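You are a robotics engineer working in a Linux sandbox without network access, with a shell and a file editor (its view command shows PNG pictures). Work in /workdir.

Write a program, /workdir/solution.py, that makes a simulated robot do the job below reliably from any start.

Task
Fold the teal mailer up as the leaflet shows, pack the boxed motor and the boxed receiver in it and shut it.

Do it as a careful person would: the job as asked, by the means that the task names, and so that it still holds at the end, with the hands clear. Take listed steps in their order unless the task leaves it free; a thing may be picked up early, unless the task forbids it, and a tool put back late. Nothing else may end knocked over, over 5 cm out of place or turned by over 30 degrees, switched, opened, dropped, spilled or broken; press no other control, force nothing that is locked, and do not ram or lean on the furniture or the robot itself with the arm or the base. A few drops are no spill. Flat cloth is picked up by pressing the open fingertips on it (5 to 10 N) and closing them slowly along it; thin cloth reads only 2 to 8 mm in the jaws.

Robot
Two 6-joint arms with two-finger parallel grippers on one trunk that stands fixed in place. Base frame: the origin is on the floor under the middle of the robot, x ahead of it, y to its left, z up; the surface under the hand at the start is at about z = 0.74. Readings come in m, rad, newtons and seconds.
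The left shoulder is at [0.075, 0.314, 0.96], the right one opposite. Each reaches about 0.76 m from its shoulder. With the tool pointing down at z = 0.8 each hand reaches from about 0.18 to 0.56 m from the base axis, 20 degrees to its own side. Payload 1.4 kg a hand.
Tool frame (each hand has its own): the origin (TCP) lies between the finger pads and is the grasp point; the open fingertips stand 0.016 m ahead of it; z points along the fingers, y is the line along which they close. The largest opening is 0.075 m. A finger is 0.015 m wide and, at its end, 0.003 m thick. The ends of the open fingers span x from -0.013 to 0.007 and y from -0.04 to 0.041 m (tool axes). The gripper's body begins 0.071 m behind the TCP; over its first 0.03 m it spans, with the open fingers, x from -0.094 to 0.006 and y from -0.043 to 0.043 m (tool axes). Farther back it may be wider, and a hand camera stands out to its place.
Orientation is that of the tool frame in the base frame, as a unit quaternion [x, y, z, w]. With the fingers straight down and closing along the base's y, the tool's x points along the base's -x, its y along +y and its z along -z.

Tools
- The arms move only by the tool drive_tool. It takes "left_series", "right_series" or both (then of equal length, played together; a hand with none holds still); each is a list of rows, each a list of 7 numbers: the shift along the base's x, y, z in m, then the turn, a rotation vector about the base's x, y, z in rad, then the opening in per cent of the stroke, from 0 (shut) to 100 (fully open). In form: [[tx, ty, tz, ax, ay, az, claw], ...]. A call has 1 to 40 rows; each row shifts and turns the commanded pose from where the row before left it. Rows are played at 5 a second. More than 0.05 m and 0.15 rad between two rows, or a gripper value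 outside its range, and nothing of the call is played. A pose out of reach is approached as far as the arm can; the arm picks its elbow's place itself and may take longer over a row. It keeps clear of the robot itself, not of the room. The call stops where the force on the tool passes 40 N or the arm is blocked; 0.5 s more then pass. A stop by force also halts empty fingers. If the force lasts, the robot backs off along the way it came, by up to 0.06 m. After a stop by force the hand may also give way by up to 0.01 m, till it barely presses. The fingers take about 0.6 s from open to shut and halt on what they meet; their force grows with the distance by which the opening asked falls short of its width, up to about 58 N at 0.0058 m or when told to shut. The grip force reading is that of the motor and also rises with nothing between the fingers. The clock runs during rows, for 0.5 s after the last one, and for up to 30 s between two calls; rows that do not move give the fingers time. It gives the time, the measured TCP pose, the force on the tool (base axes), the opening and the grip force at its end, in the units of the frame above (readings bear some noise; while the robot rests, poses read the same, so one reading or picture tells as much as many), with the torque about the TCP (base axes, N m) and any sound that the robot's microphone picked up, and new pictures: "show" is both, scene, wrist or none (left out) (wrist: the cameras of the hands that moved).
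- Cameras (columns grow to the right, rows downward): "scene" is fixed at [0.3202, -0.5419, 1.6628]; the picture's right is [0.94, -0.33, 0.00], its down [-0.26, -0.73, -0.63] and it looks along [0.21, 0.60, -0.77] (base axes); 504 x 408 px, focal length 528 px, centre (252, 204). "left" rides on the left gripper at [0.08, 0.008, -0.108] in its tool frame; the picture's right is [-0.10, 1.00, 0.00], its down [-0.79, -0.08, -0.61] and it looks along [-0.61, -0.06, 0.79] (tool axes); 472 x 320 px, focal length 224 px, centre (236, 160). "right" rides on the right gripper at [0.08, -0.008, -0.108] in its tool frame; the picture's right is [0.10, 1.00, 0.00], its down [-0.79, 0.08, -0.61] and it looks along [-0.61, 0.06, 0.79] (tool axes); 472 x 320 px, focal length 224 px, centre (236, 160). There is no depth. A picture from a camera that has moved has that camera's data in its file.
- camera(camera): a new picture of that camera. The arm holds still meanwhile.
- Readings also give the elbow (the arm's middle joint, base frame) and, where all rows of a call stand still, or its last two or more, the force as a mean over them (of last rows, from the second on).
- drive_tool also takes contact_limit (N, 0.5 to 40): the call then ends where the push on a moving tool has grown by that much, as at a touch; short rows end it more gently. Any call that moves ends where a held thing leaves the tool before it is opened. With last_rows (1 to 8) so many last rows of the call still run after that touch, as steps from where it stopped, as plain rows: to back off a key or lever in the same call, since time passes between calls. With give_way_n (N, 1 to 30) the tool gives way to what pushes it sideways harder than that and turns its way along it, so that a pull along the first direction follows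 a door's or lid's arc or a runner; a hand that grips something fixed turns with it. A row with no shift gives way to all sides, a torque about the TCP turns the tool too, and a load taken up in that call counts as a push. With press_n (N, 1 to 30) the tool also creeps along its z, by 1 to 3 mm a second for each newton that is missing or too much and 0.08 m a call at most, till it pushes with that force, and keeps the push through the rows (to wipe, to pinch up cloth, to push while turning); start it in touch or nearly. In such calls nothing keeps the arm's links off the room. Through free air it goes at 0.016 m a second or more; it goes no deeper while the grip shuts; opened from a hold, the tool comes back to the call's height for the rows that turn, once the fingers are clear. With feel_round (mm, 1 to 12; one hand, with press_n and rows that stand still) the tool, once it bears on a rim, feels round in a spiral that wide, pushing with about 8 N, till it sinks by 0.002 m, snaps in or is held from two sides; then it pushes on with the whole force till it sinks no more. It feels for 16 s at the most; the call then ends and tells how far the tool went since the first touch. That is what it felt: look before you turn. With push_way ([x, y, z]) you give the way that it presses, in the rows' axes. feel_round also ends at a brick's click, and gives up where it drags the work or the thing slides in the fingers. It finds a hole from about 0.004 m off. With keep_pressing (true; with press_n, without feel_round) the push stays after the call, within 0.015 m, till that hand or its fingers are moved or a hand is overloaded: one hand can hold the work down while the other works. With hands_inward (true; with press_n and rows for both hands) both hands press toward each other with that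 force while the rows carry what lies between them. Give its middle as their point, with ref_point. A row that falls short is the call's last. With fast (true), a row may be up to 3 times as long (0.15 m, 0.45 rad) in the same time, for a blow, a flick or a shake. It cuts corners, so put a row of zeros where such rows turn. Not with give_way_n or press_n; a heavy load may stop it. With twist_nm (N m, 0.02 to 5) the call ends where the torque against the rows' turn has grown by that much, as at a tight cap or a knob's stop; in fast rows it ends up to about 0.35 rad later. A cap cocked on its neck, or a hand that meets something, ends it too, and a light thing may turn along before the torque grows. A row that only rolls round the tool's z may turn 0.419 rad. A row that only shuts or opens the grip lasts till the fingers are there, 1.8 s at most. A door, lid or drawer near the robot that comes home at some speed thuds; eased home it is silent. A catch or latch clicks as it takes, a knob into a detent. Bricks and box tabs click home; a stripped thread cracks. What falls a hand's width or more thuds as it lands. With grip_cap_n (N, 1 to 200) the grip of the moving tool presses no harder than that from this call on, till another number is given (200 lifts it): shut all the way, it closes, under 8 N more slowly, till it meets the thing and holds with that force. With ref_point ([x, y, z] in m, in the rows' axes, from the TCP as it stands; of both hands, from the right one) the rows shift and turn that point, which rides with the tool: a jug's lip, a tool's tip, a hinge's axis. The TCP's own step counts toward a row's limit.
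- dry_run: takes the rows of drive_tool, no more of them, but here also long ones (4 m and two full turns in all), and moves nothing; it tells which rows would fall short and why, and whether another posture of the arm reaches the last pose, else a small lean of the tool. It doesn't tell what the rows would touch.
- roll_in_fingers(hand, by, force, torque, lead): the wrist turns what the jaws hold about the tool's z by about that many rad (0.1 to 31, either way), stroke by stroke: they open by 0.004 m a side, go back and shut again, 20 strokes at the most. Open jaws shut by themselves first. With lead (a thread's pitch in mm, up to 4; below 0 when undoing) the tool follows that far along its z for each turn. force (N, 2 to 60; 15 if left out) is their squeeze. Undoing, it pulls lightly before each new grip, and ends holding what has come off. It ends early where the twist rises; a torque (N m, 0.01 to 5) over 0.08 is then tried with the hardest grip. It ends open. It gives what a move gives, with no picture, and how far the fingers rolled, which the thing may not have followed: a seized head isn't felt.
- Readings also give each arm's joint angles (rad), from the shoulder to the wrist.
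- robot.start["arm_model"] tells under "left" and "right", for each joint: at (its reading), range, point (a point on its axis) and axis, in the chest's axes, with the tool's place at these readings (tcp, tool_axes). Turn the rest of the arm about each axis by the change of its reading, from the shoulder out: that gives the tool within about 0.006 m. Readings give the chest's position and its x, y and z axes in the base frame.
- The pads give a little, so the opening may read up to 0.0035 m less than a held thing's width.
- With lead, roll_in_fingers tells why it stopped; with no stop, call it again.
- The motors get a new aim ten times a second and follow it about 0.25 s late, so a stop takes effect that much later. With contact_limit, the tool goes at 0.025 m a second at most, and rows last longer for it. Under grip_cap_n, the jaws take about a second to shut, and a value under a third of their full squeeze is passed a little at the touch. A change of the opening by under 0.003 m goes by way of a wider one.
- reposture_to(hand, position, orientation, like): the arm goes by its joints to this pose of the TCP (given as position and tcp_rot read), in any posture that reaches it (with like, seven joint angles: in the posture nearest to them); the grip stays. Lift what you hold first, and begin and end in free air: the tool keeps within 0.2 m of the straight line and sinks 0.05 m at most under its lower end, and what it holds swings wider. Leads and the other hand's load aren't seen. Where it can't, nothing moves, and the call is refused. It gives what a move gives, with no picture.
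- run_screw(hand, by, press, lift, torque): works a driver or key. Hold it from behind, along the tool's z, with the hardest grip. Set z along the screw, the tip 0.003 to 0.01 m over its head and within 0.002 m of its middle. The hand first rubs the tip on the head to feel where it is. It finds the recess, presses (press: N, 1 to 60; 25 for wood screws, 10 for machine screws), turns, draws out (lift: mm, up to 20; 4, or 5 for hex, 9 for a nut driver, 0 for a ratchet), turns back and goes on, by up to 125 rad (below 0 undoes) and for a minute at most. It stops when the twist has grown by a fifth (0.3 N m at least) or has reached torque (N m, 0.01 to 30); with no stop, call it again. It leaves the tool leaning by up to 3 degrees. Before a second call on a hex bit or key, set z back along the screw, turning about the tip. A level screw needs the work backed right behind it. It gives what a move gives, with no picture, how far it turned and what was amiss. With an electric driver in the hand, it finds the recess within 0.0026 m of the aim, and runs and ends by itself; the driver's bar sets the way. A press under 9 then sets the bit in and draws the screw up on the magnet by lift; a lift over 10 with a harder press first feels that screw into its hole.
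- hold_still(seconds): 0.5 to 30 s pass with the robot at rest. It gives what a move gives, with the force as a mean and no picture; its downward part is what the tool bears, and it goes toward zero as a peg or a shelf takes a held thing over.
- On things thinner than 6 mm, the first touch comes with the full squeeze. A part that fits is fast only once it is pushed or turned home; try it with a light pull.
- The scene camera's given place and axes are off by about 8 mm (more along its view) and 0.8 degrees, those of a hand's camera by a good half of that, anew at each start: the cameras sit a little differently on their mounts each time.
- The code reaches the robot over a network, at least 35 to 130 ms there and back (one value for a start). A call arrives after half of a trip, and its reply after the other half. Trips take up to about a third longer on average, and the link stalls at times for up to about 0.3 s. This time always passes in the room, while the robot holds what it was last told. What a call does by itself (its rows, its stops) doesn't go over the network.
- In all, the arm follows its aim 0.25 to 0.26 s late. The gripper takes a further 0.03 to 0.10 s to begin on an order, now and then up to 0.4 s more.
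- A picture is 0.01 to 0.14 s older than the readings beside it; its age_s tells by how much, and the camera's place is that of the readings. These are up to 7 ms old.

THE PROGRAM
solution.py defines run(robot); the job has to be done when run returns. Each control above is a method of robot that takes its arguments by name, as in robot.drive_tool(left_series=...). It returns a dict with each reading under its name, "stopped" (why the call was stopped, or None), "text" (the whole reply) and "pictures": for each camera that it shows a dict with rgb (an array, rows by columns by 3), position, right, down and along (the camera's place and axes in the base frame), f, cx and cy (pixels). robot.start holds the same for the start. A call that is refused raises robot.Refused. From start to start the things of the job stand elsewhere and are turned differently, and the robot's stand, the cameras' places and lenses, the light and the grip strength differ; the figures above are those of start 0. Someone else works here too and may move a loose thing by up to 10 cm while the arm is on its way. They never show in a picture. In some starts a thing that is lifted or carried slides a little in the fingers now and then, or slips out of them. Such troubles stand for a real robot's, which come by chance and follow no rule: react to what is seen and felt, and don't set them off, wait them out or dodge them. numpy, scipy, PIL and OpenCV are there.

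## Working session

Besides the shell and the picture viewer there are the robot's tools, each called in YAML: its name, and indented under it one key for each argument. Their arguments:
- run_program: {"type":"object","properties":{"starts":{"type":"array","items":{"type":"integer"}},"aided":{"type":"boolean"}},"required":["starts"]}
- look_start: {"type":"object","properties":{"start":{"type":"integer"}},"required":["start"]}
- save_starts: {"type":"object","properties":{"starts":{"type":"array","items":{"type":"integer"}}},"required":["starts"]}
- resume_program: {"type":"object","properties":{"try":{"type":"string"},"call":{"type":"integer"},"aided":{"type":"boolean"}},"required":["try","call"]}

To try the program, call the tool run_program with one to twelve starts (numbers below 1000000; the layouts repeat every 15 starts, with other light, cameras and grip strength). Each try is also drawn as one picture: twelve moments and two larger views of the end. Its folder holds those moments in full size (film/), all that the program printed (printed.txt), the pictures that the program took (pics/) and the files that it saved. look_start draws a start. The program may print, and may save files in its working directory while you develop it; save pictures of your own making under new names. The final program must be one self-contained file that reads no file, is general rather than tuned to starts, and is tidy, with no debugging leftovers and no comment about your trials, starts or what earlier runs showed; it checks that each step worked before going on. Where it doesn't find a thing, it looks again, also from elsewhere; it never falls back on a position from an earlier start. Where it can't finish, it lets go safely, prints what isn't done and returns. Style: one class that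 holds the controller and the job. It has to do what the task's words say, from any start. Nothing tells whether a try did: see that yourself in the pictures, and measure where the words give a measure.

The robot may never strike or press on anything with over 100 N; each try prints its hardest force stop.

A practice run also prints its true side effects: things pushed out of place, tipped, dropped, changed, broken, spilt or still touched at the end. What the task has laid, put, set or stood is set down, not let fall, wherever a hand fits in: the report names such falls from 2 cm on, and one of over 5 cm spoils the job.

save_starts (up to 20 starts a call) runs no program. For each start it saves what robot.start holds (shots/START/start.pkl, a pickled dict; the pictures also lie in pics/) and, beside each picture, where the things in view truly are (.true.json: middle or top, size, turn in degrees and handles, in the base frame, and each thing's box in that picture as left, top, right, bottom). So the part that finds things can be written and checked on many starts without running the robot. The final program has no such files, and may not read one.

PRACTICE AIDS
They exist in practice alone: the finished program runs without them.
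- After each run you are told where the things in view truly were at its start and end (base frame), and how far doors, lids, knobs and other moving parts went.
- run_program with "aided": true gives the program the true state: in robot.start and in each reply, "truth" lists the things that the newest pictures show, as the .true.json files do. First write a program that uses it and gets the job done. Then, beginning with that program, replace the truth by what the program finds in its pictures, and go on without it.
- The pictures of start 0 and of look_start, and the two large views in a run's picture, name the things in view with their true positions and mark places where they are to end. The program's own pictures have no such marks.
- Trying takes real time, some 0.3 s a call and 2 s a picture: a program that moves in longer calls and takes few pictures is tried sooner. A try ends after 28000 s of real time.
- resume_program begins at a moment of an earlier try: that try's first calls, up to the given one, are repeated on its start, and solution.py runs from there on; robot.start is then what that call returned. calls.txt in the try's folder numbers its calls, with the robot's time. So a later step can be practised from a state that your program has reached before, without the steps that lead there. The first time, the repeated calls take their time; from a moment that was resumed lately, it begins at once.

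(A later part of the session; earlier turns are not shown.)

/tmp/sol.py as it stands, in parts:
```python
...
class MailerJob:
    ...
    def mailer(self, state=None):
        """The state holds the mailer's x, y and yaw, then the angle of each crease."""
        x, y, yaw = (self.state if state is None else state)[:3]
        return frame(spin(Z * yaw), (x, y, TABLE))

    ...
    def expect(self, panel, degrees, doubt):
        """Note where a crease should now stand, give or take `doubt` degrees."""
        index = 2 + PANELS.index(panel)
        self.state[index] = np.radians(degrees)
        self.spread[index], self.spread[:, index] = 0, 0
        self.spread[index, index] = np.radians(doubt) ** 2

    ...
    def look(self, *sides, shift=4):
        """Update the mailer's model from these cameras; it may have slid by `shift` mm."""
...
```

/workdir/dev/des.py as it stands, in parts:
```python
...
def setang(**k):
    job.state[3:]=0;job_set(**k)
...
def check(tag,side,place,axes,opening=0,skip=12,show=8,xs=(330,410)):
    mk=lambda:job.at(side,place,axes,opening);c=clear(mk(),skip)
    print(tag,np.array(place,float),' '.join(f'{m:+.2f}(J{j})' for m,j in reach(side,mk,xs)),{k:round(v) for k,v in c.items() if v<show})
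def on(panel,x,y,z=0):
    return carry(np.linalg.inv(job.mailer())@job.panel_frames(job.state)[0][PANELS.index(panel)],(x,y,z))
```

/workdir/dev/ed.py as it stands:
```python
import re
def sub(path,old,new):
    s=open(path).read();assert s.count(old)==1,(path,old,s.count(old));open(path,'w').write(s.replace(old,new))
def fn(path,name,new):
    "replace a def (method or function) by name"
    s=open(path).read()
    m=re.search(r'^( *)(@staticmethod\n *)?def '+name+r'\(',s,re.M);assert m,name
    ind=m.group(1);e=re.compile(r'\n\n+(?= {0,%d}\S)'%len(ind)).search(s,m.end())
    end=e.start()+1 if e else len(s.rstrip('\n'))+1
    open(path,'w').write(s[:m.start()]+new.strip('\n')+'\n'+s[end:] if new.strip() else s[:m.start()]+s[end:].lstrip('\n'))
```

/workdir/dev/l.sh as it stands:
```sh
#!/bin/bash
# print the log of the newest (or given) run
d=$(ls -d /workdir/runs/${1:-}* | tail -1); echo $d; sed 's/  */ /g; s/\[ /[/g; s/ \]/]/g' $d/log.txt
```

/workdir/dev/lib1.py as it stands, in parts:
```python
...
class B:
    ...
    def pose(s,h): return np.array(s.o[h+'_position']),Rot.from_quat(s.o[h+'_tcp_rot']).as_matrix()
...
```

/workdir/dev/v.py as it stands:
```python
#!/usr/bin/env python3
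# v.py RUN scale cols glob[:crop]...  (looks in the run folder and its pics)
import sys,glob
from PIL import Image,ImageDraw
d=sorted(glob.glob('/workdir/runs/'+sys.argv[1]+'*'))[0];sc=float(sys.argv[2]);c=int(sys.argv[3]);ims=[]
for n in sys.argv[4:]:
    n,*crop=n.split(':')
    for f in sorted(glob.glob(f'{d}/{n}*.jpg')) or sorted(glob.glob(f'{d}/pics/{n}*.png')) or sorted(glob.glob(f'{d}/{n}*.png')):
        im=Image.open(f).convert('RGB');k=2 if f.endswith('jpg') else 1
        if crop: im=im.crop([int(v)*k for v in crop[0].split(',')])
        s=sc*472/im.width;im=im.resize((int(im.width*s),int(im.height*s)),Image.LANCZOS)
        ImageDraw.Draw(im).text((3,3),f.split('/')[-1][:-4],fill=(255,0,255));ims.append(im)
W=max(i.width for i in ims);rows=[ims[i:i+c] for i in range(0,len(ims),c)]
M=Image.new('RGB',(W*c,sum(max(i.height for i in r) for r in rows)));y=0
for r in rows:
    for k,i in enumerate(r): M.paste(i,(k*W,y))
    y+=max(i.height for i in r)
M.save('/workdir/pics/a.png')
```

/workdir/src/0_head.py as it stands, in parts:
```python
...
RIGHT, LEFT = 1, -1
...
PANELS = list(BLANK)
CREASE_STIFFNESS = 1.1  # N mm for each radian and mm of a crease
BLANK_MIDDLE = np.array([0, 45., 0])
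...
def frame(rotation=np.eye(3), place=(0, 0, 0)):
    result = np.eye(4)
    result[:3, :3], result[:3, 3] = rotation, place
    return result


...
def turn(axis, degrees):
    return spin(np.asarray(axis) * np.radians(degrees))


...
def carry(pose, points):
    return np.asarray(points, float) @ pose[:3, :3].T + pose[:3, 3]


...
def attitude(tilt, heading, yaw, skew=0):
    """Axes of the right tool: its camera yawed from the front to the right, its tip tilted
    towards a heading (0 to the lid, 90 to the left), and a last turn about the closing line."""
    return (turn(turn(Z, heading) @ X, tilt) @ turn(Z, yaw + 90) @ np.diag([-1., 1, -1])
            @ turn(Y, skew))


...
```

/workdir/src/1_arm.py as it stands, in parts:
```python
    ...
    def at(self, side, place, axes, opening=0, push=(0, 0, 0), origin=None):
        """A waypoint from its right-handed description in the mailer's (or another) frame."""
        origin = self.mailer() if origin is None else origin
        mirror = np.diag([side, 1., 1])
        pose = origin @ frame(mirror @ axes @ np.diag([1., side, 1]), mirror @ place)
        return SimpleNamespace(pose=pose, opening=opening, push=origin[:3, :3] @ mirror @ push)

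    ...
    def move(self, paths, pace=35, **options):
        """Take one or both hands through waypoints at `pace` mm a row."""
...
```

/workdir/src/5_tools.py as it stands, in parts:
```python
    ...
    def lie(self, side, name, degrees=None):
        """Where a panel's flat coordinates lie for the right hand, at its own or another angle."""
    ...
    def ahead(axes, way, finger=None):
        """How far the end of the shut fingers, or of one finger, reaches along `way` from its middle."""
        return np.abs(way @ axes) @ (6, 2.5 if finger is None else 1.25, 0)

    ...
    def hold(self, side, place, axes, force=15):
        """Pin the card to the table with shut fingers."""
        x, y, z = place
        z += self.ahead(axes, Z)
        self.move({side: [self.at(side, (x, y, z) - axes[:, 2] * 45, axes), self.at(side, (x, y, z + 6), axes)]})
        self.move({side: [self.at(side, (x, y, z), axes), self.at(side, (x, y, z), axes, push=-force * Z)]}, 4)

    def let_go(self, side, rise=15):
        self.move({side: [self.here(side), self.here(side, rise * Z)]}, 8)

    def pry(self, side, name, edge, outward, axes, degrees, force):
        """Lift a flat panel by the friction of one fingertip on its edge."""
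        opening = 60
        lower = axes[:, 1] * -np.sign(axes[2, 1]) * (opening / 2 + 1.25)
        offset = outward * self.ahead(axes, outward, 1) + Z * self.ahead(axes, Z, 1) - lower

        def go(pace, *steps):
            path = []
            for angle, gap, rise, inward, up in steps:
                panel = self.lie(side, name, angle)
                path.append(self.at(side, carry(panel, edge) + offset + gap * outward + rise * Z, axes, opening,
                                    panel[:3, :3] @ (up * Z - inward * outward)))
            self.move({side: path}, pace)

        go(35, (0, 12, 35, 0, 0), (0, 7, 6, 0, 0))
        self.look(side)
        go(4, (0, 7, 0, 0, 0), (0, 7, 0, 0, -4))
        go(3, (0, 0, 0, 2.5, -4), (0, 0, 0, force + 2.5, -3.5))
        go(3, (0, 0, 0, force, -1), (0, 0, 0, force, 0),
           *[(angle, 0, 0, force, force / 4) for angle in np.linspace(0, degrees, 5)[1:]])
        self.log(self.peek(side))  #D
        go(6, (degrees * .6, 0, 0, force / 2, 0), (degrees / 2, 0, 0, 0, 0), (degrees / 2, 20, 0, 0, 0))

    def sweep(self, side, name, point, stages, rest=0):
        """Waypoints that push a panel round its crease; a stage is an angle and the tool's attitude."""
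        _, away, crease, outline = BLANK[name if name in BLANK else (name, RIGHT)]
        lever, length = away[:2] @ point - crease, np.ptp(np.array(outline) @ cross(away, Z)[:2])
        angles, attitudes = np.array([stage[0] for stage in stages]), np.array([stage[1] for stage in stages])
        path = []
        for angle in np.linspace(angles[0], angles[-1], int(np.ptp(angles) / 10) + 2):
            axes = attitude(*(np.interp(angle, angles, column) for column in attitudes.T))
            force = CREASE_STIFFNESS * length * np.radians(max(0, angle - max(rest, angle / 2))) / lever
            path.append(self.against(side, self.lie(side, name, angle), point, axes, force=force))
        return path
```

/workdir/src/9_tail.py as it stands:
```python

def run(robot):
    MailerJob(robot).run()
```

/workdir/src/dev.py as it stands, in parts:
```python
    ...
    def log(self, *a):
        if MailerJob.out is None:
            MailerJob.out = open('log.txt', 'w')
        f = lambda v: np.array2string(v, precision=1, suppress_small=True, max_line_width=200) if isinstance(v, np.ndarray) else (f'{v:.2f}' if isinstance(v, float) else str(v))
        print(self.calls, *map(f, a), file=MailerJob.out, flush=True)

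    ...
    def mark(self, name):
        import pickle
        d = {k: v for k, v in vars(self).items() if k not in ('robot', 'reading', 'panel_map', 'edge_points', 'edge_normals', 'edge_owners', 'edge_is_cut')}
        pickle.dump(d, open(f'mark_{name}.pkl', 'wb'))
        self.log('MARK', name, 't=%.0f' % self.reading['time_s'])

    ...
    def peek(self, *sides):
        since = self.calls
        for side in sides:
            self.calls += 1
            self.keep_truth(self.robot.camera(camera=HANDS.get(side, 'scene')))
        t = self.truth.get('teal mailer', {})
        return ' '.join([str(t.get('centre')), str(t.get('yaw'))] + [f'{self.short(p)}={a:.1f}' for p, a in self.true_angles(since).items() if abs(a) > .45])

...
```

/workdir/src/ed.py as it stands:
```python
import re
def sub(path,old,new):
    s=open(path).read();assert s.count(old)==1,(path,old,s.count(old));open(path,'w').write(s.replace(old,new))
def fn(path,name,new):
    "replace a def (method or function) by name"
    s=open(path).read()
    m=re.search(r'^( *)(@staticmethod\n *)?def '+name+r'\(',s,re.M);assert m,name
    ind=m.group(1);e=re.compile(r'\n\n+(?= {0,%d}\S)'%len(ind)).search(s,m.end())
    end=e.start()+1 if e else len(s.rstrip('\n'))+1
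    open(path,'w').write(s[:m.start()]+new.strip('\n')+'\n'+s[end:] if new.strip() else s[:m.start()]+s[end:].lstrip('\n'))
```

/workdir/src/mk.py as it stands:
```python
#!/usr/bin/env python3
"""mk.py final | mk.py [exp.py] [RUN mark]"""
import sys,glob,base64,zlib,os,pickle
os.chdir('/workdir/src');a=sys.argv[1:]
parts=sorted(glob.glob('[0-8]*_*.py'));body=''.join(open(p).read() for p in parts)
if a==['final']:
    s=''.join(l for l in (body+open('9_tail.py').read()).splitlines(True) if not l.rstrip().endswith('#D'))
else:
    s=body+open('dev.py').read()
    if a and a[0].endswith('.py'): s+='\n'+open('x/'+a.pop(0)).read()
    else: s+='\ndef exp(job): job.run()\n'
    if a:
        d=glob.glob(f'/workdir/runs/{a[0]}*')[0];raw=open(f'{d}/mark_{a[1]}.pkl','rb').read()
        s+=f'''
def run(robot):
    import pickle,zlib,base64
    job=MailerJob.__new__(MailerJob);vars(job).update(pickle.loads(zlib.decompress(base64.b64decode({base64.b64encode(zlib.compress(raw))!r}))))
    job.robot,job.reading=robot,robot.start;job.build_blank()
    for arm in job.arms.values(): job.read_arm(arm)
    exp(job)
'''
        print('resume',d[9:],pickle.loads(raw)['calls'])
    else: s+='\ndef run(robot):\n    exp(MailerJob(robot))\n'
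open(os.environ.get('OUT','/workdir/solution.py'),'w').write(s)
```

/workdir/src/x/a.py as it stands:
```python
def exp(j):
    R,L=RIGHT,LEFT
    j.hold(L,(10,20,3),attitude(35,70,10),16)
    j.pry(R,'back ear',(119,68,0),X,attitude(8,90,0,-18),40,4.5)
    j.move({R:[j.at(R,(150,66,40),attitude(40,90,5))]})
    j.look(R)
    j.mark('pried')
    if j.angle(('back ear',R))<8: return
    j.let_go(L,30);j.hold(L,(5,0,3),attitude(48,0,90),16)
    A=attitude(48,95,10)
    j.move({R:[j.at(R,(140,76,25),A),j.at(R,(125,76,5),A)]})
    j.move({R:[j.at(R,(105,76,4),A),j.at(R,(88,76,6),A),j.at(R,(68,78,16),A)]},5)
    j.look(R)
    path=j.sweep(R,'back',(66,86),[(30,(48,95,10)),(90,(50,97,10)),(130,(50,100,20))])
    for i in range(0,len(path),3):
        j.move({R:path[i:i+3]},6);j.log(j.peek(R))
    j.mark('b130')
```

resume_program:
  try: "runs/016_start3"
  call: 56
  aided: true

```text
start 3: the program ran to its end; ended at 85 s after 11 calls; force stops 0; side effects: mb box is still touched; picture: runs/028_start3/film.png
truly, at the start (base frame, m): teal mailer middle [0.452, -0.034, 0.741], turned -96.0 degrees; boxed motor middle [0.39, 0.242, 0.75], turned 45.0 degrees; teal mailer inside top [0.456, -0.034, 0.743], turned -96.0 degrees; boxed receiver middle [0.404, -0.3, 0.748], turned 23.0 degrees; teal mailer right front ear middle [0.371, -0.125, 0.741], turned to -0.0 degrees (shut 90.0, open 0.0); teal mailer right inner wall middle [0.434, -0.208, 0.741], turned to -0.0 degrees (shut 90.0, open 0.0); teal mailer right wall top middle [0.437, -0.177, 0.741], turned to -0.0 degrees (shut 90.0, open 0.0); teal mailer right outer wall middle [0.441, -0.145, 0.741], turned to -0.0 degrees (shut 90.0, open 0.0); teal mailer left front ear middle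 [0.39, 0.072, 0.741], turned to -0.0 degrees (shut 90.0, open 0.0); teal mailer front wall middle [0.379, -0.026, 0.741], turned to 0.0 degrees (shut 90.0, open 0.0); teal mailer right back ear middle [0.513, -0.139, 0.741], turned to 0.0 degrees (shut 90.0, open 0.0); teal mailer left outer wall middle [0.462, 0.078, 0.741], turned to -0.0 degrees (shut 90.0, open 0.0); teal mailer left wall top middle [0.466, 0.11, 0.741], turned to -0.0 degrees (shut 90.0, open 0.0); teal mailer left inner wall middle [0.469, 0.14, 0.741], turned to -0.0 degrees (shut 90.0, open 0.0); teal mailer back wall middle [0.524, -0.041, 0.741], turned to -0.0 degrees (shut 90.0, open 0.0); teal mailer right lid wing middle [0.586, -0.14, 0.741], turned to 0.0 degrees (shut 90.0, open 0.0)
truly, at the end (base frame, m): teal mailer middle [0.41, 0.002, 0.741], turned -89.0 degrees; boxed motor middle [0.39, 0.242, 0.75], turned 45.0 degrees; teal mailer inside top [0.414, 0.002, 0.743], turned -89.0 degrees; boxed receiver middle [0.404, -0.3, 0.748], turned 23.0 degrees; teal mailer back wall middle [0.483, 0.003, 0.741], turned to 0.0 degrees (shut 90.0, open 0.0); teal mailer right back ear middle [0.483, -0.096, 0.744], turned to 7.0 degrees (shut 90.0, open 0.0); teal mailer right inner wall middle [0.413, -0.173, 0.742], turned to -0.0 degrees (shut 90.0, open 0.0); teal mailer right wall top middle [0.412, -0.142, 0.742], turned to -0.0 degrees (shut 90.0, open 0.0); teal mailer left outer wall middle [0.408, 0.114, 0.742], turned to 0.2 degrees (shut 90.0, open 0.0); teal mailer left back ear middle [0.479, 0.102, 0.742], turned to 0.1 degrees (shut 90.0, open 0.0); teal mailer front wall middle [0.337, 0.001, 0.742], turned to 0.1 degrees (shut 90.0, open 0.0); teal mailer right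 outer wall middle [0.412, -0.11, 0.741], turned to 0.0 degrees (shut 90.0, open 0.0); teal mailer right lid wing middle [0.555, -0.088, 0.742], turned to 0.1 degrees (shut 90.0, open 0.0); teal mailer left front ear middle [0.336, 0.1, 0.742], turned to 0.0 degrees (shut 90.0, open 0.0); teal mailer left wall top middle [0.407, 0.146, 0.742], turned to -0.0 degrees (shut 90.0, open 0.0); teal mailer lid middle [0.554, 0.005, 0.742], turned to -0.0 degrees (shut 90.0, open 0.0)
truly, parts that move: teal mailer right front ear turns from 90 (shut) to 0 (open) degrees: -0 at the start, -0 to -0 on the way, -0 at the end; teal mailer right inner wall turns from 90 (shut) to 0 (open) degrees: -0 at the start, -0 to -0 on the way, -0 at the end; teal mailer right wall top turns from 90 (shut) to 0 (open) degrees: -0 at the start, -0 to -0 on the way, -0 at the end; teal mailer right outer wall turns from 90 (shut) to 0 (open) degrees: -0 at the start, -0 to -0 on the way, 0 at the end; teal mailer left front ear turns from 90 (shut) to 0 (open) degrees: -0 at the start, -0 to -0 on the way, 0 at the end; teal mailer front wall turns from 90 (shut) to 0 (open) degrees: 0 at the start, 0 to 0.1 on the way, 0.1 at the end; teal mailer right back ear turns from 90 (shut) to 0 (open) degrees: 0 at the start, 0 to 25.5 on the way, 7 at the end; teal mailer left outer wall turns from 90 (shut) to 0 (open) degrees: -0 at the start, -0 to 0.2 on the way, 0.2 at the end
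```

```bash
cd /workdir; dev/l.sh; dev/v.py 028 .7 4 '0*right'
```

```text
/workdir/runs/028_start3
57 l [11.1 18.4 12.3] e [1.1 -1.6 0.3] F [0. -0.2 -0.4] w0
58 l [13.8 14.9 0.8] e [3.8 -5.1 -5.1] F [0.5 -0.3 -14.3] w0
59 r [98.9 62.4 8.7] e [2.3 -5.6 -3.8] F [0.5 -0.6 2.2] w60
60 LOOK [1] 0.83/133 [397.5 1.] -89.0 d [-3.3 1.] 
61 r [97.9 65.5 6.1] e [1.4 -2.5 -0.2] F [-0.3 0.3 -3.9] w60
62 r [85.5 64.4 6.7] e [-4. -3.6 0.4] F [-6.4 0.2 -2.8] w60
63 r [82.8 64.9 25.5] e [1.4 -3.1 -6.3] F [-4. -0.2 -0.2] w60
64 [0.41, 0.002, 0.741] -89.0 Rbe=25.5
65 r [108.2 67.6 20.4] e [0.5 -0.4 0.7] F [-0.4 0.6 -1.2] w60
66 r [149.8 65.2 41.7] e [-0.2 -0.8 1.7] F [0.2 -0.1 0.3] w0
67 LOOK [1] 0.98/132 [397.6 2.5] -88.9 d [0.1 1.5] Rbe=7(7)
67 MARK pried t=85
```

```bash
cd /workdir/src; python3 - <<'EOF'
from ed import *
sub('5_tools.py',"force, force / 4) for angle","force, force * .4) for angle")
sub('x/a.py',"-18),40,4.5)","-18),48,5)")
sub('x/a.py',"R))<8: return","R))<5: return")
EOF
./mk.py a.py 016 cal2
```

```text
resume runs/016_start3 56
```

resume_program:
  try: "runs/016_start3"
  call: 56
  aided: true

```text
start 3: the program ran to its end; ended at 106 s after 25 calls; force stops 0; side effects: mb box is still touched; picture: runs/029_start3/film.png
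truly, at the start (base frame, m): teal mailer middle [0.452, -0.034, 0.741], turned -96.0 degrees; boxed motor middle [0.39, 0.242, 0.75], turned 45.0 degrees; teal mailer inside top [0.456, -0.034, 0.743], turned -96.0 degrees; boxed receiver middle [0.404, -0.3, 0.748], turned 23.0 degrees; teal mailer right front ear middle [0.371, -0.125, 0.741], turned to -0.0 degrees (shut 90.0, open 0.0); teal mailer right inner wall middle [0.434, -0.208, 0.741], turned to -0.0 degrees (shut 90.0, open 0.0); teal mailer right wall top middle [0.437, -0.177, 0.741], turned to -0.0 degrees (shut 90.0, open 0.0); teal mailer right outer wall middle [0.441, -0.145, 0.741], turned to -0.0 degrees (shut 90.0, open 0.0); teal mailer left front ear middle [0.39, 0.072, 0.741], turned to -0.0 degrees (shut 90.0, open 0.0); teal mailer front wall middle [0.379, -0.026, 0.741], turned to 0.0 degrees (shut 90.0, open 0.0); teal mailer right back ear middle [0.513, -0.139, 0.741], turned to 0.0 degrees (shut 90.0, open 0.0); teal mailer left outer wall middle [0.462, 0.078, 0.741], turned to -0.0 degrees (shut 90.0, open 0.0); teal mailer left wall top middle [0.466, 0.11, 0.741], turned to -0.0 degrees (shut 90.0, open 0.0); teal mailer left inner wall middle [0.469, 0.14, 0.741], turned to -0.0 degrees (shut 90.0, open 0.0); teal mailer back wall middle [0.524, -0.041, 0.741], turned to -0.0 degrees (shut 90.0, open 0.0); teal mailer right lid wing middle [0.586, -0.14, 0.741], turned to 0.0 degrees (shut 90.0, open 0.0)
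truly, at the end (base frame, m): teal mailer middle [0.412, 0.008, 0.741], turned -84.0 degrees; boxed motor middle [0.389, 0.244, 0.75], turned 42.0 degrees; teal mailer inside top [0.416, 0.009, 0.743], turned -84.0 degrees; boxed receiver middle [0.404, -0.3, 0.748], turned 23.0 degrees; teal mailer right outer wall middle [0.424, -0.103, 0.742], turned to 0.2 degrees (shut 90.0, open 0.0); teal mailer front wall middle [0.339, 0.0, 0.742], turned to 0.3 degrees (shut 90.0, open 0.0); teal mailer right wall top middle [0.428, -0.135, 0.742], turned to -0.0 degrees (shut 90.0, open 0.0); teal mailer right back ear middle [0.492, -0.074, 0.758], turned to 56.4 degrees (shut 90.0, open 0.0); teal mailer right front ear middle [0.352, -0.098, 0.742], turned to 0.3 degrees (shut 90.0, open 0.0); teal mailer back wall middle [0.484, 0.016, 0.742], turned to 0.4 degrees (shut 90.0, open 0.0); teal mailer right inner wall middle [0.431, -0.166, 0.742], turned to -0.0 degrees (shut 90.0, open 0.0); teal mailer left outer wall middle [0.399, 0.12, 0.742], turned to 0.1 degrees (shut 90.0, open 0.0); teal mailer left front ear middle [0.33, 0.099, 0.742], turned to 0.2 degrees (shut 90.0, open 0.0); teal mailer left back ear middle [0.472, 0.115, 0.742], turned to 0.2 degrees (shut 90.0, open 0.0); teal mailer left wall top middle [0.396, 0.151, 0.742], turned to 0.0 degrees (shut 90.0, open 0.0); teal mailer right lid wing middle [0.565, -0.068, 0.742], turned to 0.1 degrees (shut 90.0, open 0.0)
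truly, parts that move: teal mailer right front ear turns from 90 (shut) to 0 (open) degrees: -0 at the start, -0 to 0.3 on the way, 0.3 at the end; teal mailer right inner wall turns from 90 (shut) to 0 (open) degrees: -0 at the start, -0 to -0 on the way, -0 at the end; teal mailer right wall top turns from 90 (shut) to 0 (open) degrees: -0 at the start, -0 to -0 on the way, -0 at the end; teal mailer right outer wall turns from 90 (shut) to 0 (open) degrees: -0 at the start, -0 to 0.3 on the way, 0.2 at the end; teal mailer left front ear turns from 90 (shut) to 0 (open) degrees: -0 at the start, -0 to 0.2 on the way, 0.2 at the end; teal mailer front wall turns from 90 (shut) to 0 (open) degrees: 0 at the start, 0 to 0.3 on the way, 0.3 at the end; teal mailer right back ear turns from 90 (shut) to 0 (open) degrees: 0 at the start, 0 to 108.7 on the way, 56.4 at the end; teal mailer left outer wall turns from 90 (shut) to 0 (open) degrees: -0 at the start, -0 to 0.4 on the way, 0.1 at the end
```

```bash
cd /workdir; dev/l.sh; dev/v.py 029 .7 4 '0*right'
```

```text
/workdir/runs/029_start3
57 l [11.1 18.3 12.1] e [1.1 -1.7 0.2] F [0.3 -0.3 0.3] w0
58 l [14.3 15.9 0.8] e [4.3 -4.1 -5.1] F [0.3 -0.4 -14.5] w0
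59 r [100.2 61.3 8.3] e [3.6 -6.7 -4.1] F [0.2 -0.3 1.8] w60
60 LOOK [1] 0.85/130 [397.2 1.1] -88.9 d [-3.7 1.] 
61 r [97.7 64.6 6.3] e [1.1 -3.4 0.1] F [-0.4 0.5 -4.3] w60
62 r [85.6 64.3 7.] e [-4. -3.7 0.8] F [-7.1 0.5 -3.7] w60
63 r [80.5 65. 29.2] e [2.7 -3.1 -6.5] F [-4.6 -0.8 0.4] w60
64 [0.41, 0.002, 0.741] -89.0 Rbe=31.9
65 r [107.5 67.7 22.4] e [0.8 -0.4 0.1] F [-0.2 0.3 -0.8] w60
66 r [150.4 65.2 41.2] e [0.4 -0.8 1.2] F [0.1 -0.5 0.1] w0
67 LOOK [1] 0.98/129 [397.4 2.5] -88.9 d [0.2 1.4] Rbe=11(11)
67 MARK pried t=84
68 l [7. 23.1 36.4] e [0.3 -0.7 0.5] F [0.4 -0.3 0.7] w0
69 l [5.2 -1.6 10.8] e [0.2 -1.6 -0.] F [0.1 0.6 -0.4] w0
70 l [3.9 -3.7 -0.4] e [-1.1 -3.7 -5.3] F [0.5 -0. -14.9] w0
71 r [124.5 72.5 3.8] e [-0.5 -3.5 -1.2] F [0.7 -0.3 0.8] w0
72 r [77.2 83. 10.9] e [9.2 5. -5.1] F [-1.8 -0.5 1.4] w0
73 LOOK [1] 0.86/138 [398.2 8.8] -84.5 d [0.8 6.3] Rbe=54(54)
74 r [82.9 78.4 12.7] e [16.9 0.8 -14.9] F [-3.6 -1.1 2.3] w0
75 [0.412, 0.008, 0.741] -84.0 back=5.8 Rbe=60.1
76 r [68.5 52.4 37.1] e [2.5 -10.2 -2.6] F [-1. -0.8 0.6] w0
77 [0.412, 0.008, 0.741] -84.0 back=1.1 Rbe=108.7
78 r [65.3 21.7 37.5] e [-0.7 -20.8 -6.1] F [0.1 -0. -0.1] w0
79 [0.412, 0.008, 0.741] -84.0 Rbe=56.4
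80 r [68.5 -0.9 23.8] e [2.5 -24.1 -14.] F [0.6 0. -0.3] w0 GAP 28
81 [0.412, 0.008, 0.741] -84.0 Rbe=56.4
81 MARK b130 t=106
```

View /workdir/pics/a.png

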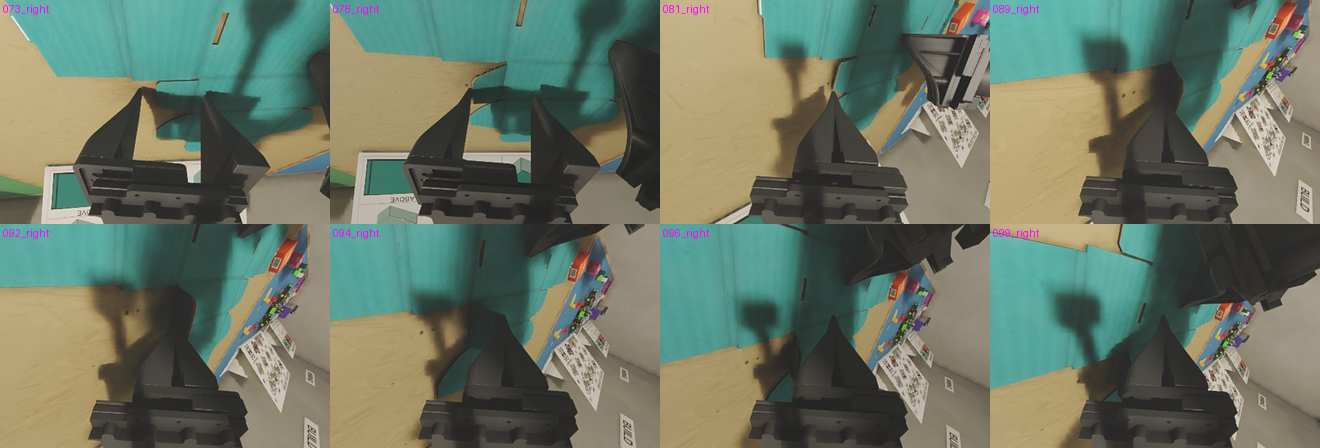

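```bash
cd /workdir/src; python3 - <<'EOF'
from ed import *
sub('0_head.py',"CREASE_STIFFNESS = 1.1  # N mm for each radian and mm of a crease","CREASE_MOMENT = 1.4  # N mm for each mm of a crease, once it yields")
sub('5_tools.py',"force = CREASE_STIFFNESS * length * np.radians(max(0, angle - max(rest, angle / 2))) / lever","force = CREASE_MOMENT * length / lever * np.clip((angle - rest) / max(18, rest), 0, 1)")
sub('5_tools.py',"""            path.append(self.against(side, self.lie(side, name, angle), point, axes, force=force))""","""            path.append(self.against(side, self.lie(side, name, angle), point, axes, force * (Z - drag * away)))""")
sub('5_tools.py',"stages, rest=0):","stages, rest=0, drag=.4):")
fn('5_tools.py','against','''
    def against(self, side, panel, point, axes, push=(0, 0, 0), gap=0):
        """A waypoint with the shut fingertips on a panel's outer face; `push` is in the panel's axes."""
        inward = panel[:3, 2]
        place = carry(panel, (*point, 0)) - inward * (gap + self.ahead(axes, inward))
        return self.at(side, place, axes, push=panel[:3, :3] @ push)
''')
EOF
cat > x/a.py <<'EOF'
def exp(j):
    R,L=RIGHT,LEFT
    j.let_go(L,30);j.hold(L,(-40,15,3),attitude(48,0,90),18)
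    A=attitude(50,92,5)
    j.move({R:[j.at(R,(140,78,25),A),j.at(R,(124,78,6),A)]})
    j.move({R:[j.at(R,(112,80,5),A),j.at(R,(98,84,6),A,push=(-1.5,0,1)),j.at(R,(84,86,8),A,push=(-3,0,3))]},4)
    j.log(j.peek(R))
    j.move({R:[j.at(R,(76,85,13),A,push=(-3.5,-.5,5))]},3)
    j.log(j.peek(R))
    j.move({R:[j.at(R,(68,83,19),A,push=(-3,-2,5))]},3)
    j.log(j.peek(R))
    path=j.sweep(R,'back',(66,88),[(40,(50,92,5)),(90,(52,97,10)),(120,(50,100,20))])
    for i in range(0,len(path),2):
        path[i].push=path[i].push+j.mailer()[:3,:3]@(-X*max(0,2-i/3))
        j.move({R:path[i:i+2]},6);j.log(j.peek(R))
    j.mark('b130')
EOF
./mk.py a.py 029 pried
```

```text
resume runs/029_start3 67
```

```bash
cd /workdir; sed -n '64,69p' runs/029*/calls.txt | cut -c1-120
```

```text
64 80.3 s camera
65 82.5 s drive_tool
66 84.2 s drive_tool
67 84.3 s camera
68 87.0 s drive_tool
69 91.3 s drive_tool
```

resume_program:
  try: "runs/029_start3"
  call: 67
  aided: true

```text
start 3: the program ran to its end; ended at 108 s after 20 calls; force stops 0; side effects: mb box is still touched; picture: runs/030_start3/film.png
truly, at the start (base frame, m): teal mailer middle [0.452, -0.034, 0.741], turned -96.0 degrees; boxed motor middle [0.39, 0.242, 0.75], turned 45.0 degrees; teal mailer inside top [0.456, -0.034, 0.743], turned -96.0 degrees; boxed receiver middle [0.404, -0.3, 0.748], turned 23.0 degrees; teal mailer right front ear middle [0.371, -0.125, 0.741], turned to -0.0 degrees (shut 90.0, open 0.0); teal mailer right inner wall middle [0.434, -0.208, 0.741], turned to -0.0 degrees (shut 90.0, open 0.0); teal mailer right wall top middle [0.437, -0.177, 0.741], turned to -0.0 degrees (shut 90.0, open 0.0); teal mailer right outer wall middle [0.441, -0.145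, 0.741], turned to -0.0 degrees (shut 90.0, open 0.0); teal mailer left front ear middle [0.39, 0.072, 0.741], turned to -0.0 degrees (shut 90.0, open 0.0); teal mailer front wall middle [0.379, -0.026, 0.741], turned to 0.0 degrees (shut 90.0, open 0.0); teal mailer right back ear middle [0.513, -0.139, 0.741], turned to 0.0 degrees (shut 90.0, open 0.0); teal mailer left outer wall middle [0.462, 0.078, 0.741], turned to -0.0 degrees (shut 90.0, open 0.0); teal mailer left wall top middle [0.466, 0.11, 0.741], turned to -0.0 degrees (shut 90.0, open 0.0); teal mailer left inner wall middle [0.469, 0.14, 0.741], turned to -0.0 degrees (shut 90.0, open 0.0); teal mailer back wall middle [0.524, -0.041, 0.741], turned to -0.0 degrees (shut 90.0, open 0.0); teal mailer right lid wing middle [0.586, -0.14, 0.741], turned to 0.0 degrees (shut 90.0, open 0.0)
truly, at the end (base frame, m): teal mailer middle [0.41, 0.002, 0.741], turned -89.0 degrees; boxed motor middle [0.39, 0.242, 0.75], turned 45.0 degrees; teal mailer inside top [0.414, 0.002, 0.743], turned -89.0 degrees; boxed receiver middle [0.404, -0.3, 0.748], turned 23.0 degrees; teal mailer right outer wall middle [0.412, -0.11, 0.741], turned to 0.0 degrees (shut 90.0, open 0.0); teal mailer right back ear middle [0.483, -0.086, 0.759], turned to 63.4 degrees (shut 90.0, open 0.0); teal mailer right wall top middle [0.412, -0.142, 0.742], turned to -0.0 degrees (shut 90.0, open 0.0); teal mailer front wall middle [0.337, 0.0, 0.742], turned to 0.1 degrees (shut 90.0, open 0.0); teal mailer back wall middle [0.483, 0.003, 0.742], turned to 0.3 degrees (shut 90.0, open 0.0); teal mailer right front ear middle [0.34, -0.099, 0.742], turned to 0.0 degrees (shut 90.0, open 0.0); teal mailer right inner wall middle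 [0.413, -0.173, 0.742], turned to -0.0 degrees (shut 90.0, open 0.0); teal mailer right lid wing middle [0.555, -0.088, 0.742], turned to 0.1 degrees (shut 90.0, open 0.0); teal mailer lid middle [0.554, 0.004, 0.742], turned to -0.1 degrees (shut 90.0, open 0.0); teal mailer left outer wall middle [0.408, 0.114, 0.742], turned to 0.1 degrees (shut 90.0, open 0.0); teal mailer left back ear middle [0.479, 0.102, 0.742], turned to 0.1 degrees (shut 90.0, open 0.0); teal mailer left front ear middle [0.337, 0.099, 0.742], turned to 0.0 degrees (shut 90.0, open 0.0)
truly, parts that move: teal mailer right front ear turns from 90 (shut) to 0 (open) degrees: -0 at the start, -0 to -0 on the way, 0 at the end; teal mailer right inner wall turns from 90 (shut) to 0 (open) degrees: -0 at the start, -0 to -0 on the way, -0 at the end; teal mailer right wall top turns from 90 (shut) to 0 (open) degrees: -0 at the start, -0 to -0 on the way, -0 at the end; teal mailer right outer wall turns from 90 (shut) to 0 (open) degrees: -0 at the start, -0 to -0 on the way, 0 at the end; teal mailer left front ear turns from 90 (shut) to 0 (open) degrees: -0 at the start, -0 to -0 on the way, 0 at the end; teal mailer front wall turns from 90 (shut) to 0 (open) degrees: 0 at the start, 0 to 0.1 on the way, 0.1 at the end; teal mailer right back ear turns from 90 (shut) to 0 (open) degrees: 0 at the start, 0 to 123.6 on the way, 63.4 at the end; teal mailer left outer wall turns from 90 (shut) to 0 (open) degrees: -0 at the start, -0 to 0.1 on the way, 0.1 at the end
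```

```bash
cd /workdir; dev/l.sh; dev/v.py 030 .7 4 '0*right'
```

```text
/workdir/runs/030_start3
68 l [6.8 22.4 36.1] e [0.1 -1.4 0.2] F [0.5 -0.2 0.6] w0
69 l [-39.5 14.1 11.7] e [0.5 -0.9 0.9] F [0.2 0. -0.] w0
70 l [-40.6 10.7 -1.7] e [-0.6 -4.3 -6.5] F [0.4 -0. -16.5] w0
71 r [122.7 74.3 5.2] e [-1.3 -3.7 -0.8] F [0.9 -0.4 0.7] w0
72 r [81. 87.7 15.6] e [-3. 1.7 7.6] F [-3.1 0.7 2.1] w0 GAP 31
73 [0.41, 0.002, 0.741] -89.0 back=1.0 Rbe=87.1
74 r [58.7 83.9 35.1] e [-17.3 -1.1 22.1] F [-0.5 -0. 1.8] w0 GAP 23
75 [0.41, 0.002, 0.741] -89.0 Rbe=123.6
76 r [47.3 72.3 42.8] e [-20.7 -10.7 23.8] F [0.8 -0.2 1.5] w0 GAP 17
77 [0.41, 0.002, 0.741] -89.0 Rbe=63.4
78 r [54.2 48.3 37.2] e [-11.8 -30.2 7.7] F [1.6 -0. -0.3] w0 GAP 23
79 [0.41, 0.002, 0.741] -89.0 Rbe=63.4
80 r [57.9 34.7 37.9] e [-8.1 -34.3 -0.5] F [1.4 0.2 -0.2] w0 GAP 27
81 [0.41, 0.002, 0.741] -89.0 Rbe=63.4
82 r [62.5 22.2 36.1] e [-3.5 -34.4 -7.9] F [1.2 0.2 -0.3] w0 GAP 22
83 [0.41, 0.002, 0.741] -89.0 Rbe=63.4
84 r [69.3 11.9 30.2] e [3.3 -30.6 -15.4] F [-0.1 0.8 -0.3] w0 GAP 11
85 [0.41, 0.002, 0.741] -89.0 Rbe=63.4
86 r [72.8 2.8 23.] e [6.8 -26.2 -19.8] F [0.7 0.3 0.4] w0 GAP 3
87 [0.41, 0.002, 0.741] -89.0 Rbe=63.4
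87 MARK b130 t=108
```

```bash
cd /workdir/dev; cat > o1.py <<'EOF'
from des import *
for sk in (0,10):
  for th in (0,20,36,45):
    setang(back=th,Rbe=42)
    R=turn(X,th)@attitude(48,90,0,sk)
    check(f'{sk} {th}',1,on(('back ear',1),94,76,1.5),R,3,show=40)
EOF
python3 o1.py | cut -c1-200
cd ../src; cat > x/a.py <<'EOF'
def exp(j):
    R,L=RIGHT,LEFT
    j.let_go(L,30);j.hold(L,(-30,15,3),attitude(48,0,90),18)
    A=attitude(48,90,0,5)
    up=A[:,1]*np.sign(A[2,1])*13
    j.move({R:[j.at(R,(140,72,22)+up,A,24),j.at(R,(126,72,4)+up,A,24)]})
    j.move({R:[j.at(R,(102,72,3)+up,A,24,push=(-1.5,0,0))]},4)
    j.log(j.peek(R))
    j.expect(('back ear',R),42,5)
    def grip(th,op,push=(0,0,0)):
        j.expect('back',th,5)
        return j.at(R,carry(j.lie(R,'back ear'),(97,72,1.5)),turn(X,th)@A,op,push)
    j.move({R:[grip(0,10),grip(0,0)]},3)
    j.log(j.peek(R))
    j.move({R:[grip(th,0) for th in (10,20,30,40)]},5)
    j.log(j.peek(R))
    j.move({R:[grip(20,0),grip(20,20)]},5)
    p=grip(20,20);p.pose=p.pose@frame(place=-45*Z)
    j.move({R:[p]},8)
    j.look(R)
    j.mark('lifted')
    A=attitude(52,92,5)
    j.move({R:[j.at(R,(135,86,10),A),j.at(R,(110,86,7),A)]},15)
    j.move({R:[j.at(R,(85,86,7),A,push=(-1,0,0)),j.at(R,(64,86,8),A,push=(-2,0,0))]},4)
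    j.log(j.peek(R))
    path=j.sweep(R,'back',(64,88),[(25,(52,92,5)),(90,(52,97,10)),(120,(50,100,20))],20)
    for i in range(0,len(path),2):
        path[i].push=path[i].push+j.mailer()[:3,:3]@(-X*max(0,2-i/3))
        j.move({R:path[i:i+2]},6);j.log(j.peek(R))
    j.mark('b130')
EOF
./mk.py a.py 029 pried
```

```text
0 0 [90.4 76.  10.9] +0.72(J5) +0.71(J5) {'table': 14, 'floor': 34, 'back': 25, 'lid': 32, 'Rbe': 1, 'Rw': 21, 'Ro': 27, 'Rt': 35, 'Ri': 36}
0 20 [90.4 70.9 21.1] +0.51(J3) +0.77(J5) {'table': 22, 'floor': 34, 'back': 25, 'lid': 32, 'Rbe': 1, 'Rw': 21, 'Ro': 27, 'Rt': 34, 'Ri': 35}
0 36 [90.4 64.5 27.6] +0.26(J3) +0.63(J3) {'table': 19, 'floor': 34, 'back': 25, 'lid': 32, 'Rbe': 1, 'Rw': 21, 'Ro': 27, 'Rt': 33, 'Ri': 24}
0 45 [90.4 60.1 30.4] +0.14(J3) +0.49(J3) {'table': 2, 'floor': 35, 'back': 25, 'lid': 32, 'Rbe': 1, 'Rw': 22, 'Ro': 27, 'Rt': 33, 'Ri': 14}
10 0 [90.4 76.  10.9] +0.69(J5) +0.47(J4) {'table': 11, 'floor': 36, 'back': 22, 'lid': 28, 'Rbe': 1, 'Rw': 16, 'Ro': 29}
10 20 [90.4 70.9 21.1] +0.75(J3) +0.75(J5) {'table': 23, 'floor': 36, 'back': 22, 'lid': 28, 'Rbe': 1, 'Rw': 16, 'Ro': 29}
10 36 [90.4 64.5 27.6] +0.45(J3) +0.80(J5) {'table': 29, 'floor': 37, 'back': 22, 'lid': 28, 'Rbe': 1, 'Rw': 16, 'Ro': 29, 'Rt': 40, 'Ri': 39}
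10 45 [90.4 60.1 30.4] +0.30(J3) +0.67(J3) {'table': 26, 'floor': 36, 'back': 22, 'lid': 28, 'Rbe': 1, 'Rw': 16, 'Ro': 29, 'Rt': 39, 'Ri': 27}
resume runs/029_start3 67
```

resume_program:
  try: "runs/029_start3"
  call: 67
  aided: true

```text
start 3: the program ran to its end; ended at 122 s after 28 calls; force stops 0; side effects: mb box is still touched; mb box right back ear is still touched; picture: runs/031_start3/film.png
truly, at the start (base frame, m): teal mailer middle [0.452, -0.034, 0.741], turned -96.0 degrees; boxed motor middle [0.39, 0.242, 0.75], turned 45.0 degrees; teal mailer inside top [0.456, -0.034, 0.743], turned -96.0 degrees; boxed receiver middle [0.404, -0.3, 0.748], turned 23.0 degrees; teal mailer right front ear middle [0.371, -0.125, 0.741], turned to -0.0 degrees (shut 90.0, open 0.0); teal mailer right inner wall middle [0.434, -0.208, 0.741], turned to -0.0 degrees (shut 90.0, open 0.0); teal mailer right wall top middle [0.437, -0.177, 0.741], turned to -0.0 degrees (shut 90.0, open 0.0); teal mailer right outer wall middle [0.441, -0.145, 0.741], turned to -0.0 degrees (shut 90.0, open 0.0); teal mailer left front ear middle [0.39, 0.072, 0.741], turned to -0.0 degrees (shut 90.0, open 0.0); teal mailer front wall middle [0.379, -0.026, 0.741], turned to 0.0 degrees (shut 90.0, open 0.0); teal mailer right back ear middle [0.513, -0.139, 0.741], turned to 0.0 degrees (shut 90.0, open 0.0); teal mailer left outer wall middle [0.462, 0.078, 0.741], turned to -0.0 degrees (shut 90.0, open 0.0); teal mailer left wall top middle [0.466, 0.11, 0.741], turned to -0.0 degrees (shut 90.0, open 0.0); teal mailer left inner wall middle [0.469, 0.14, 0.741], turned to -0.0 degrees (shut 90.0, open 0.0); teal mailer back wall middle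 [0.524, -0.041, 0.741], turned to -0.0 degrees (shut 90.0, open 0.0); teal mailer right lid wing middle [0.586, -0.14, 0.741], turned to 0.0 degrees (shut 90.0, open 0.0)
truly, at the end (base frame, m): teal mailer middle [0.409, 0.004, 0.741], turned -87.0 degrees; boxed motor middle [0.39, 0.242, 0.75], turned 45.0 degrees; teal mailer inside top [0.413, 0.004, 0.743], turned -87.0 degrees; boxed receiver middle [0.404, -0.3, 0.748], turned 23.0 degrees; teal mailer right outer wall middle [0.415, -0.108, 0.742], turned to 0.3 degrees (shut 90.0, open 0.0); teal mailer right back ear middle [0.48, -0.079, 0.765], turned to 70.2 degrees (shut 90.0, open 0.0); teal mailer right wall top middle [0.417, -0.14, 0.742], turned to -0.0 degrees (shut 90.0, open 0.0); teal mailer back wall middle [0.481, 0.008, 0.748], turned to 13.8 degrees (shut 90.0, open 0.0); teal mailer front wall middle [0.336, -0.001, 0.742], turned to 0.2 degrees (shut 90.0, open 0.0); teal mailer right front ear middle [0.343, -0.099, 0.742], turned to 0.2 degrees (shut 90.0, open 0.0); teal mailer right inner wall middle [0.418, -0.171, 0.742], turned to -0.0 degrees (shut 90.0, open 0.0); teal mailer right lid wing middle [0.555, -0.081, 0.764], turned to -1.5 degrees (shut 90.0, open 0.0); teal mailer left outer wall middle [0.402, 0.115, 0.742], turned to 0.9 degrees (shut 90.0, open 0.0); teal mailer lid middle [0.55, 0.012, 0.765], turned to -0.9 degrees (shut 90.0, open 0.0); teal mailer left back ear middle [0.473, 0.106, 0.748], turned to 0.1 degrees (shut 90.0, open 0.0); teal mailer left front ear middle [0.332, 0.098, 0.742], turned to 0.0 degrees (shut 90.0, open 0.0)
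truly, parts that move: teal mailer right front ear turns from 90 (shut) to 0 (open) degrees: -0 at the start, -0 to 0.2 on the way, 0.2 at the end; teal mailer right inner wall turns from 90 (shut) to 0 (open) degrees: -0 at the start, -0 to -0 on the way, -0 at the end; teal mailer right wall top turns from 90 (shut) to 0 (open) degrees: -0 at the start, -0 to -0 on the way, -0 at the end; teal mailer right outer wall turns from 90 (shut) to 0 (open) degrees: -0 at the start, -0 to 0.3 on the way, 0.3 at the end; teal mailer left front ear turns from 90 (shut) to 0 (open) degrees: -0 at the start, -0 to -0 on the way, 0 at the end; teal mailer front wall turns from 90 (shut) to 0 (open) degrees: 0 at the start, 0 to 0.2 on the way, 0.2 at the end; teal mailer right back ear turns from 90 (shut) to 0 (open) degrees: 0 at the start, 0 to 107.4 on the way, 70.2 at the end; teal mailer left outer wall turns from 90 (shut) to 0 (open) degrees: -0 at the start, -0 to 1 on the way, 0.9 at the end
```

```bash
cd /workdir; dev/l.sh; dev/v.py 031 .7 4 '[01]*right'
```

```text
/workdir/runs/031_start3
68 l [7. 22.4 35.7] e [0.3 -1.3 -0.3] F [0.3 -0.1 0.4] w0
69 l [-28.5 13.9 11.6] e [1.5 -1.1 0.7] F [0.3 -0.2 -0.1] w0
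70 l [-30.5 10.6 -1.6] e [-0.5 -4.4 -6.5] F [0.4 -0.1 -16.4] w0
71 r [117.7 65.7 12.] e [0.4 -6.3 -1.7] F [0.1 0.8 0.5] w24
72 r [90.8 69.8 12.7] e [-2.5 -2.2 0.] F [-0.6 -0.2 0.1] w24
73 [0.41, 0.002, 0.741] -89.0 Rbe=24.8
74 r [90.8 69.9 13.] e [-1.8 -2.1 0.1] F [0.6 -0. -0.1] w2
75 [0.41, 0.002, 0.741] -89.0 Rbe=41.1
76 r [91.5 56.2 27.3] e [-1.1 -2. -0.6] F [0.1 0.5 0.3] w2 GAP 18
77 [0.41, 0.002, 0.741] -89.0 back=39.6 Rbe=41.4
78 r [93. 65.6 21.5] e [0.3 -0.8 -0.1] F [0. -0.1 0.1] w20
79 r [125.9 58.7 50.3] e [-0. -1.2 -0.8] F [0. 0.1 0.1] w20
80 LOOK [1] 0.96/139 [398.8 1.8] -88.9 d [1.4 -0.7] back=15(15) Rbe=23(21)
80 MARK lifted t=108
81 r [108.7 86.5 15.1] e [-1.3 0.5 8.1] F [0.4 -0.2 0.] w0
82 r [77.5 96.2 8.9] e [13.5 10.2 0.9] F [-5.7 -1.3 -0.9] w0 GAP 34
83 [0.409, 0.003, 0.741] -87.0 back=11.1 Rbe=37.1 Rw=-1.5 Lo=1.0
84 r [73.3 86.2 17.6] e [9.3 2.2 -3.2] F [-2.8 -3.6 1.6] w0
85 [0.409, 0.003, 0.741] -87.0 back=22.2 lid=-0.5 Rbe=46.6 Rw=-3.7 Lo=0.9
86 r [76.1 72.7 20.4] e [12.1 -3.7 -11.6] F [-3.2 -5. 1.7] w0
87 [0.409, 0.003, 0.741] -87.0 back=31.7 lid=-0.8 Rbe=46.5 Rw=-1.5 Lo=0.9
88 r [69.3 42.6 28.1] e [5.3 -22.6 -12.5] F [-1. -2.1 1.6] w0
89 [0.409, 0.004, 0.741] -87.0 back=17.6 lid=-0.9 Rbe=107.4 Rw=-1.5 Lo=0.9
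90 r [66.4 19.9 31.8] e [2.4 -31.1 -13.4] F [-0.4 0.4 -0.3] w0 GAP 20
91 [0.409, 0.004, 0.741] -87.0 back=15.6 lid=-0.9 Rbe=95.3 Rw=-1.5 Lo=0.9
92 r [70.3 7.5 27.5] e [6.3 -28.6 -17.3] F [-0.3 0.4 -0.4] w0 GAP 9
93 [0.409, 0.004, 0.741] -87.0 back=14.4 lid=-0.9 Rbe=76.4 Rw=-1.5 Lo=0.9
94 r [72.7 2.4 21.8] e [8.7 -26.5 -21.] F [-0.3 0.5 -0.2] w0 GAP 7
95 [0.409, 0.004, 0.741] -87.0 back=13.8 lid=-0.9 Rbe=70.2 Rw=-1.5 Lo=0.9
95 MARK b130 t=122
```

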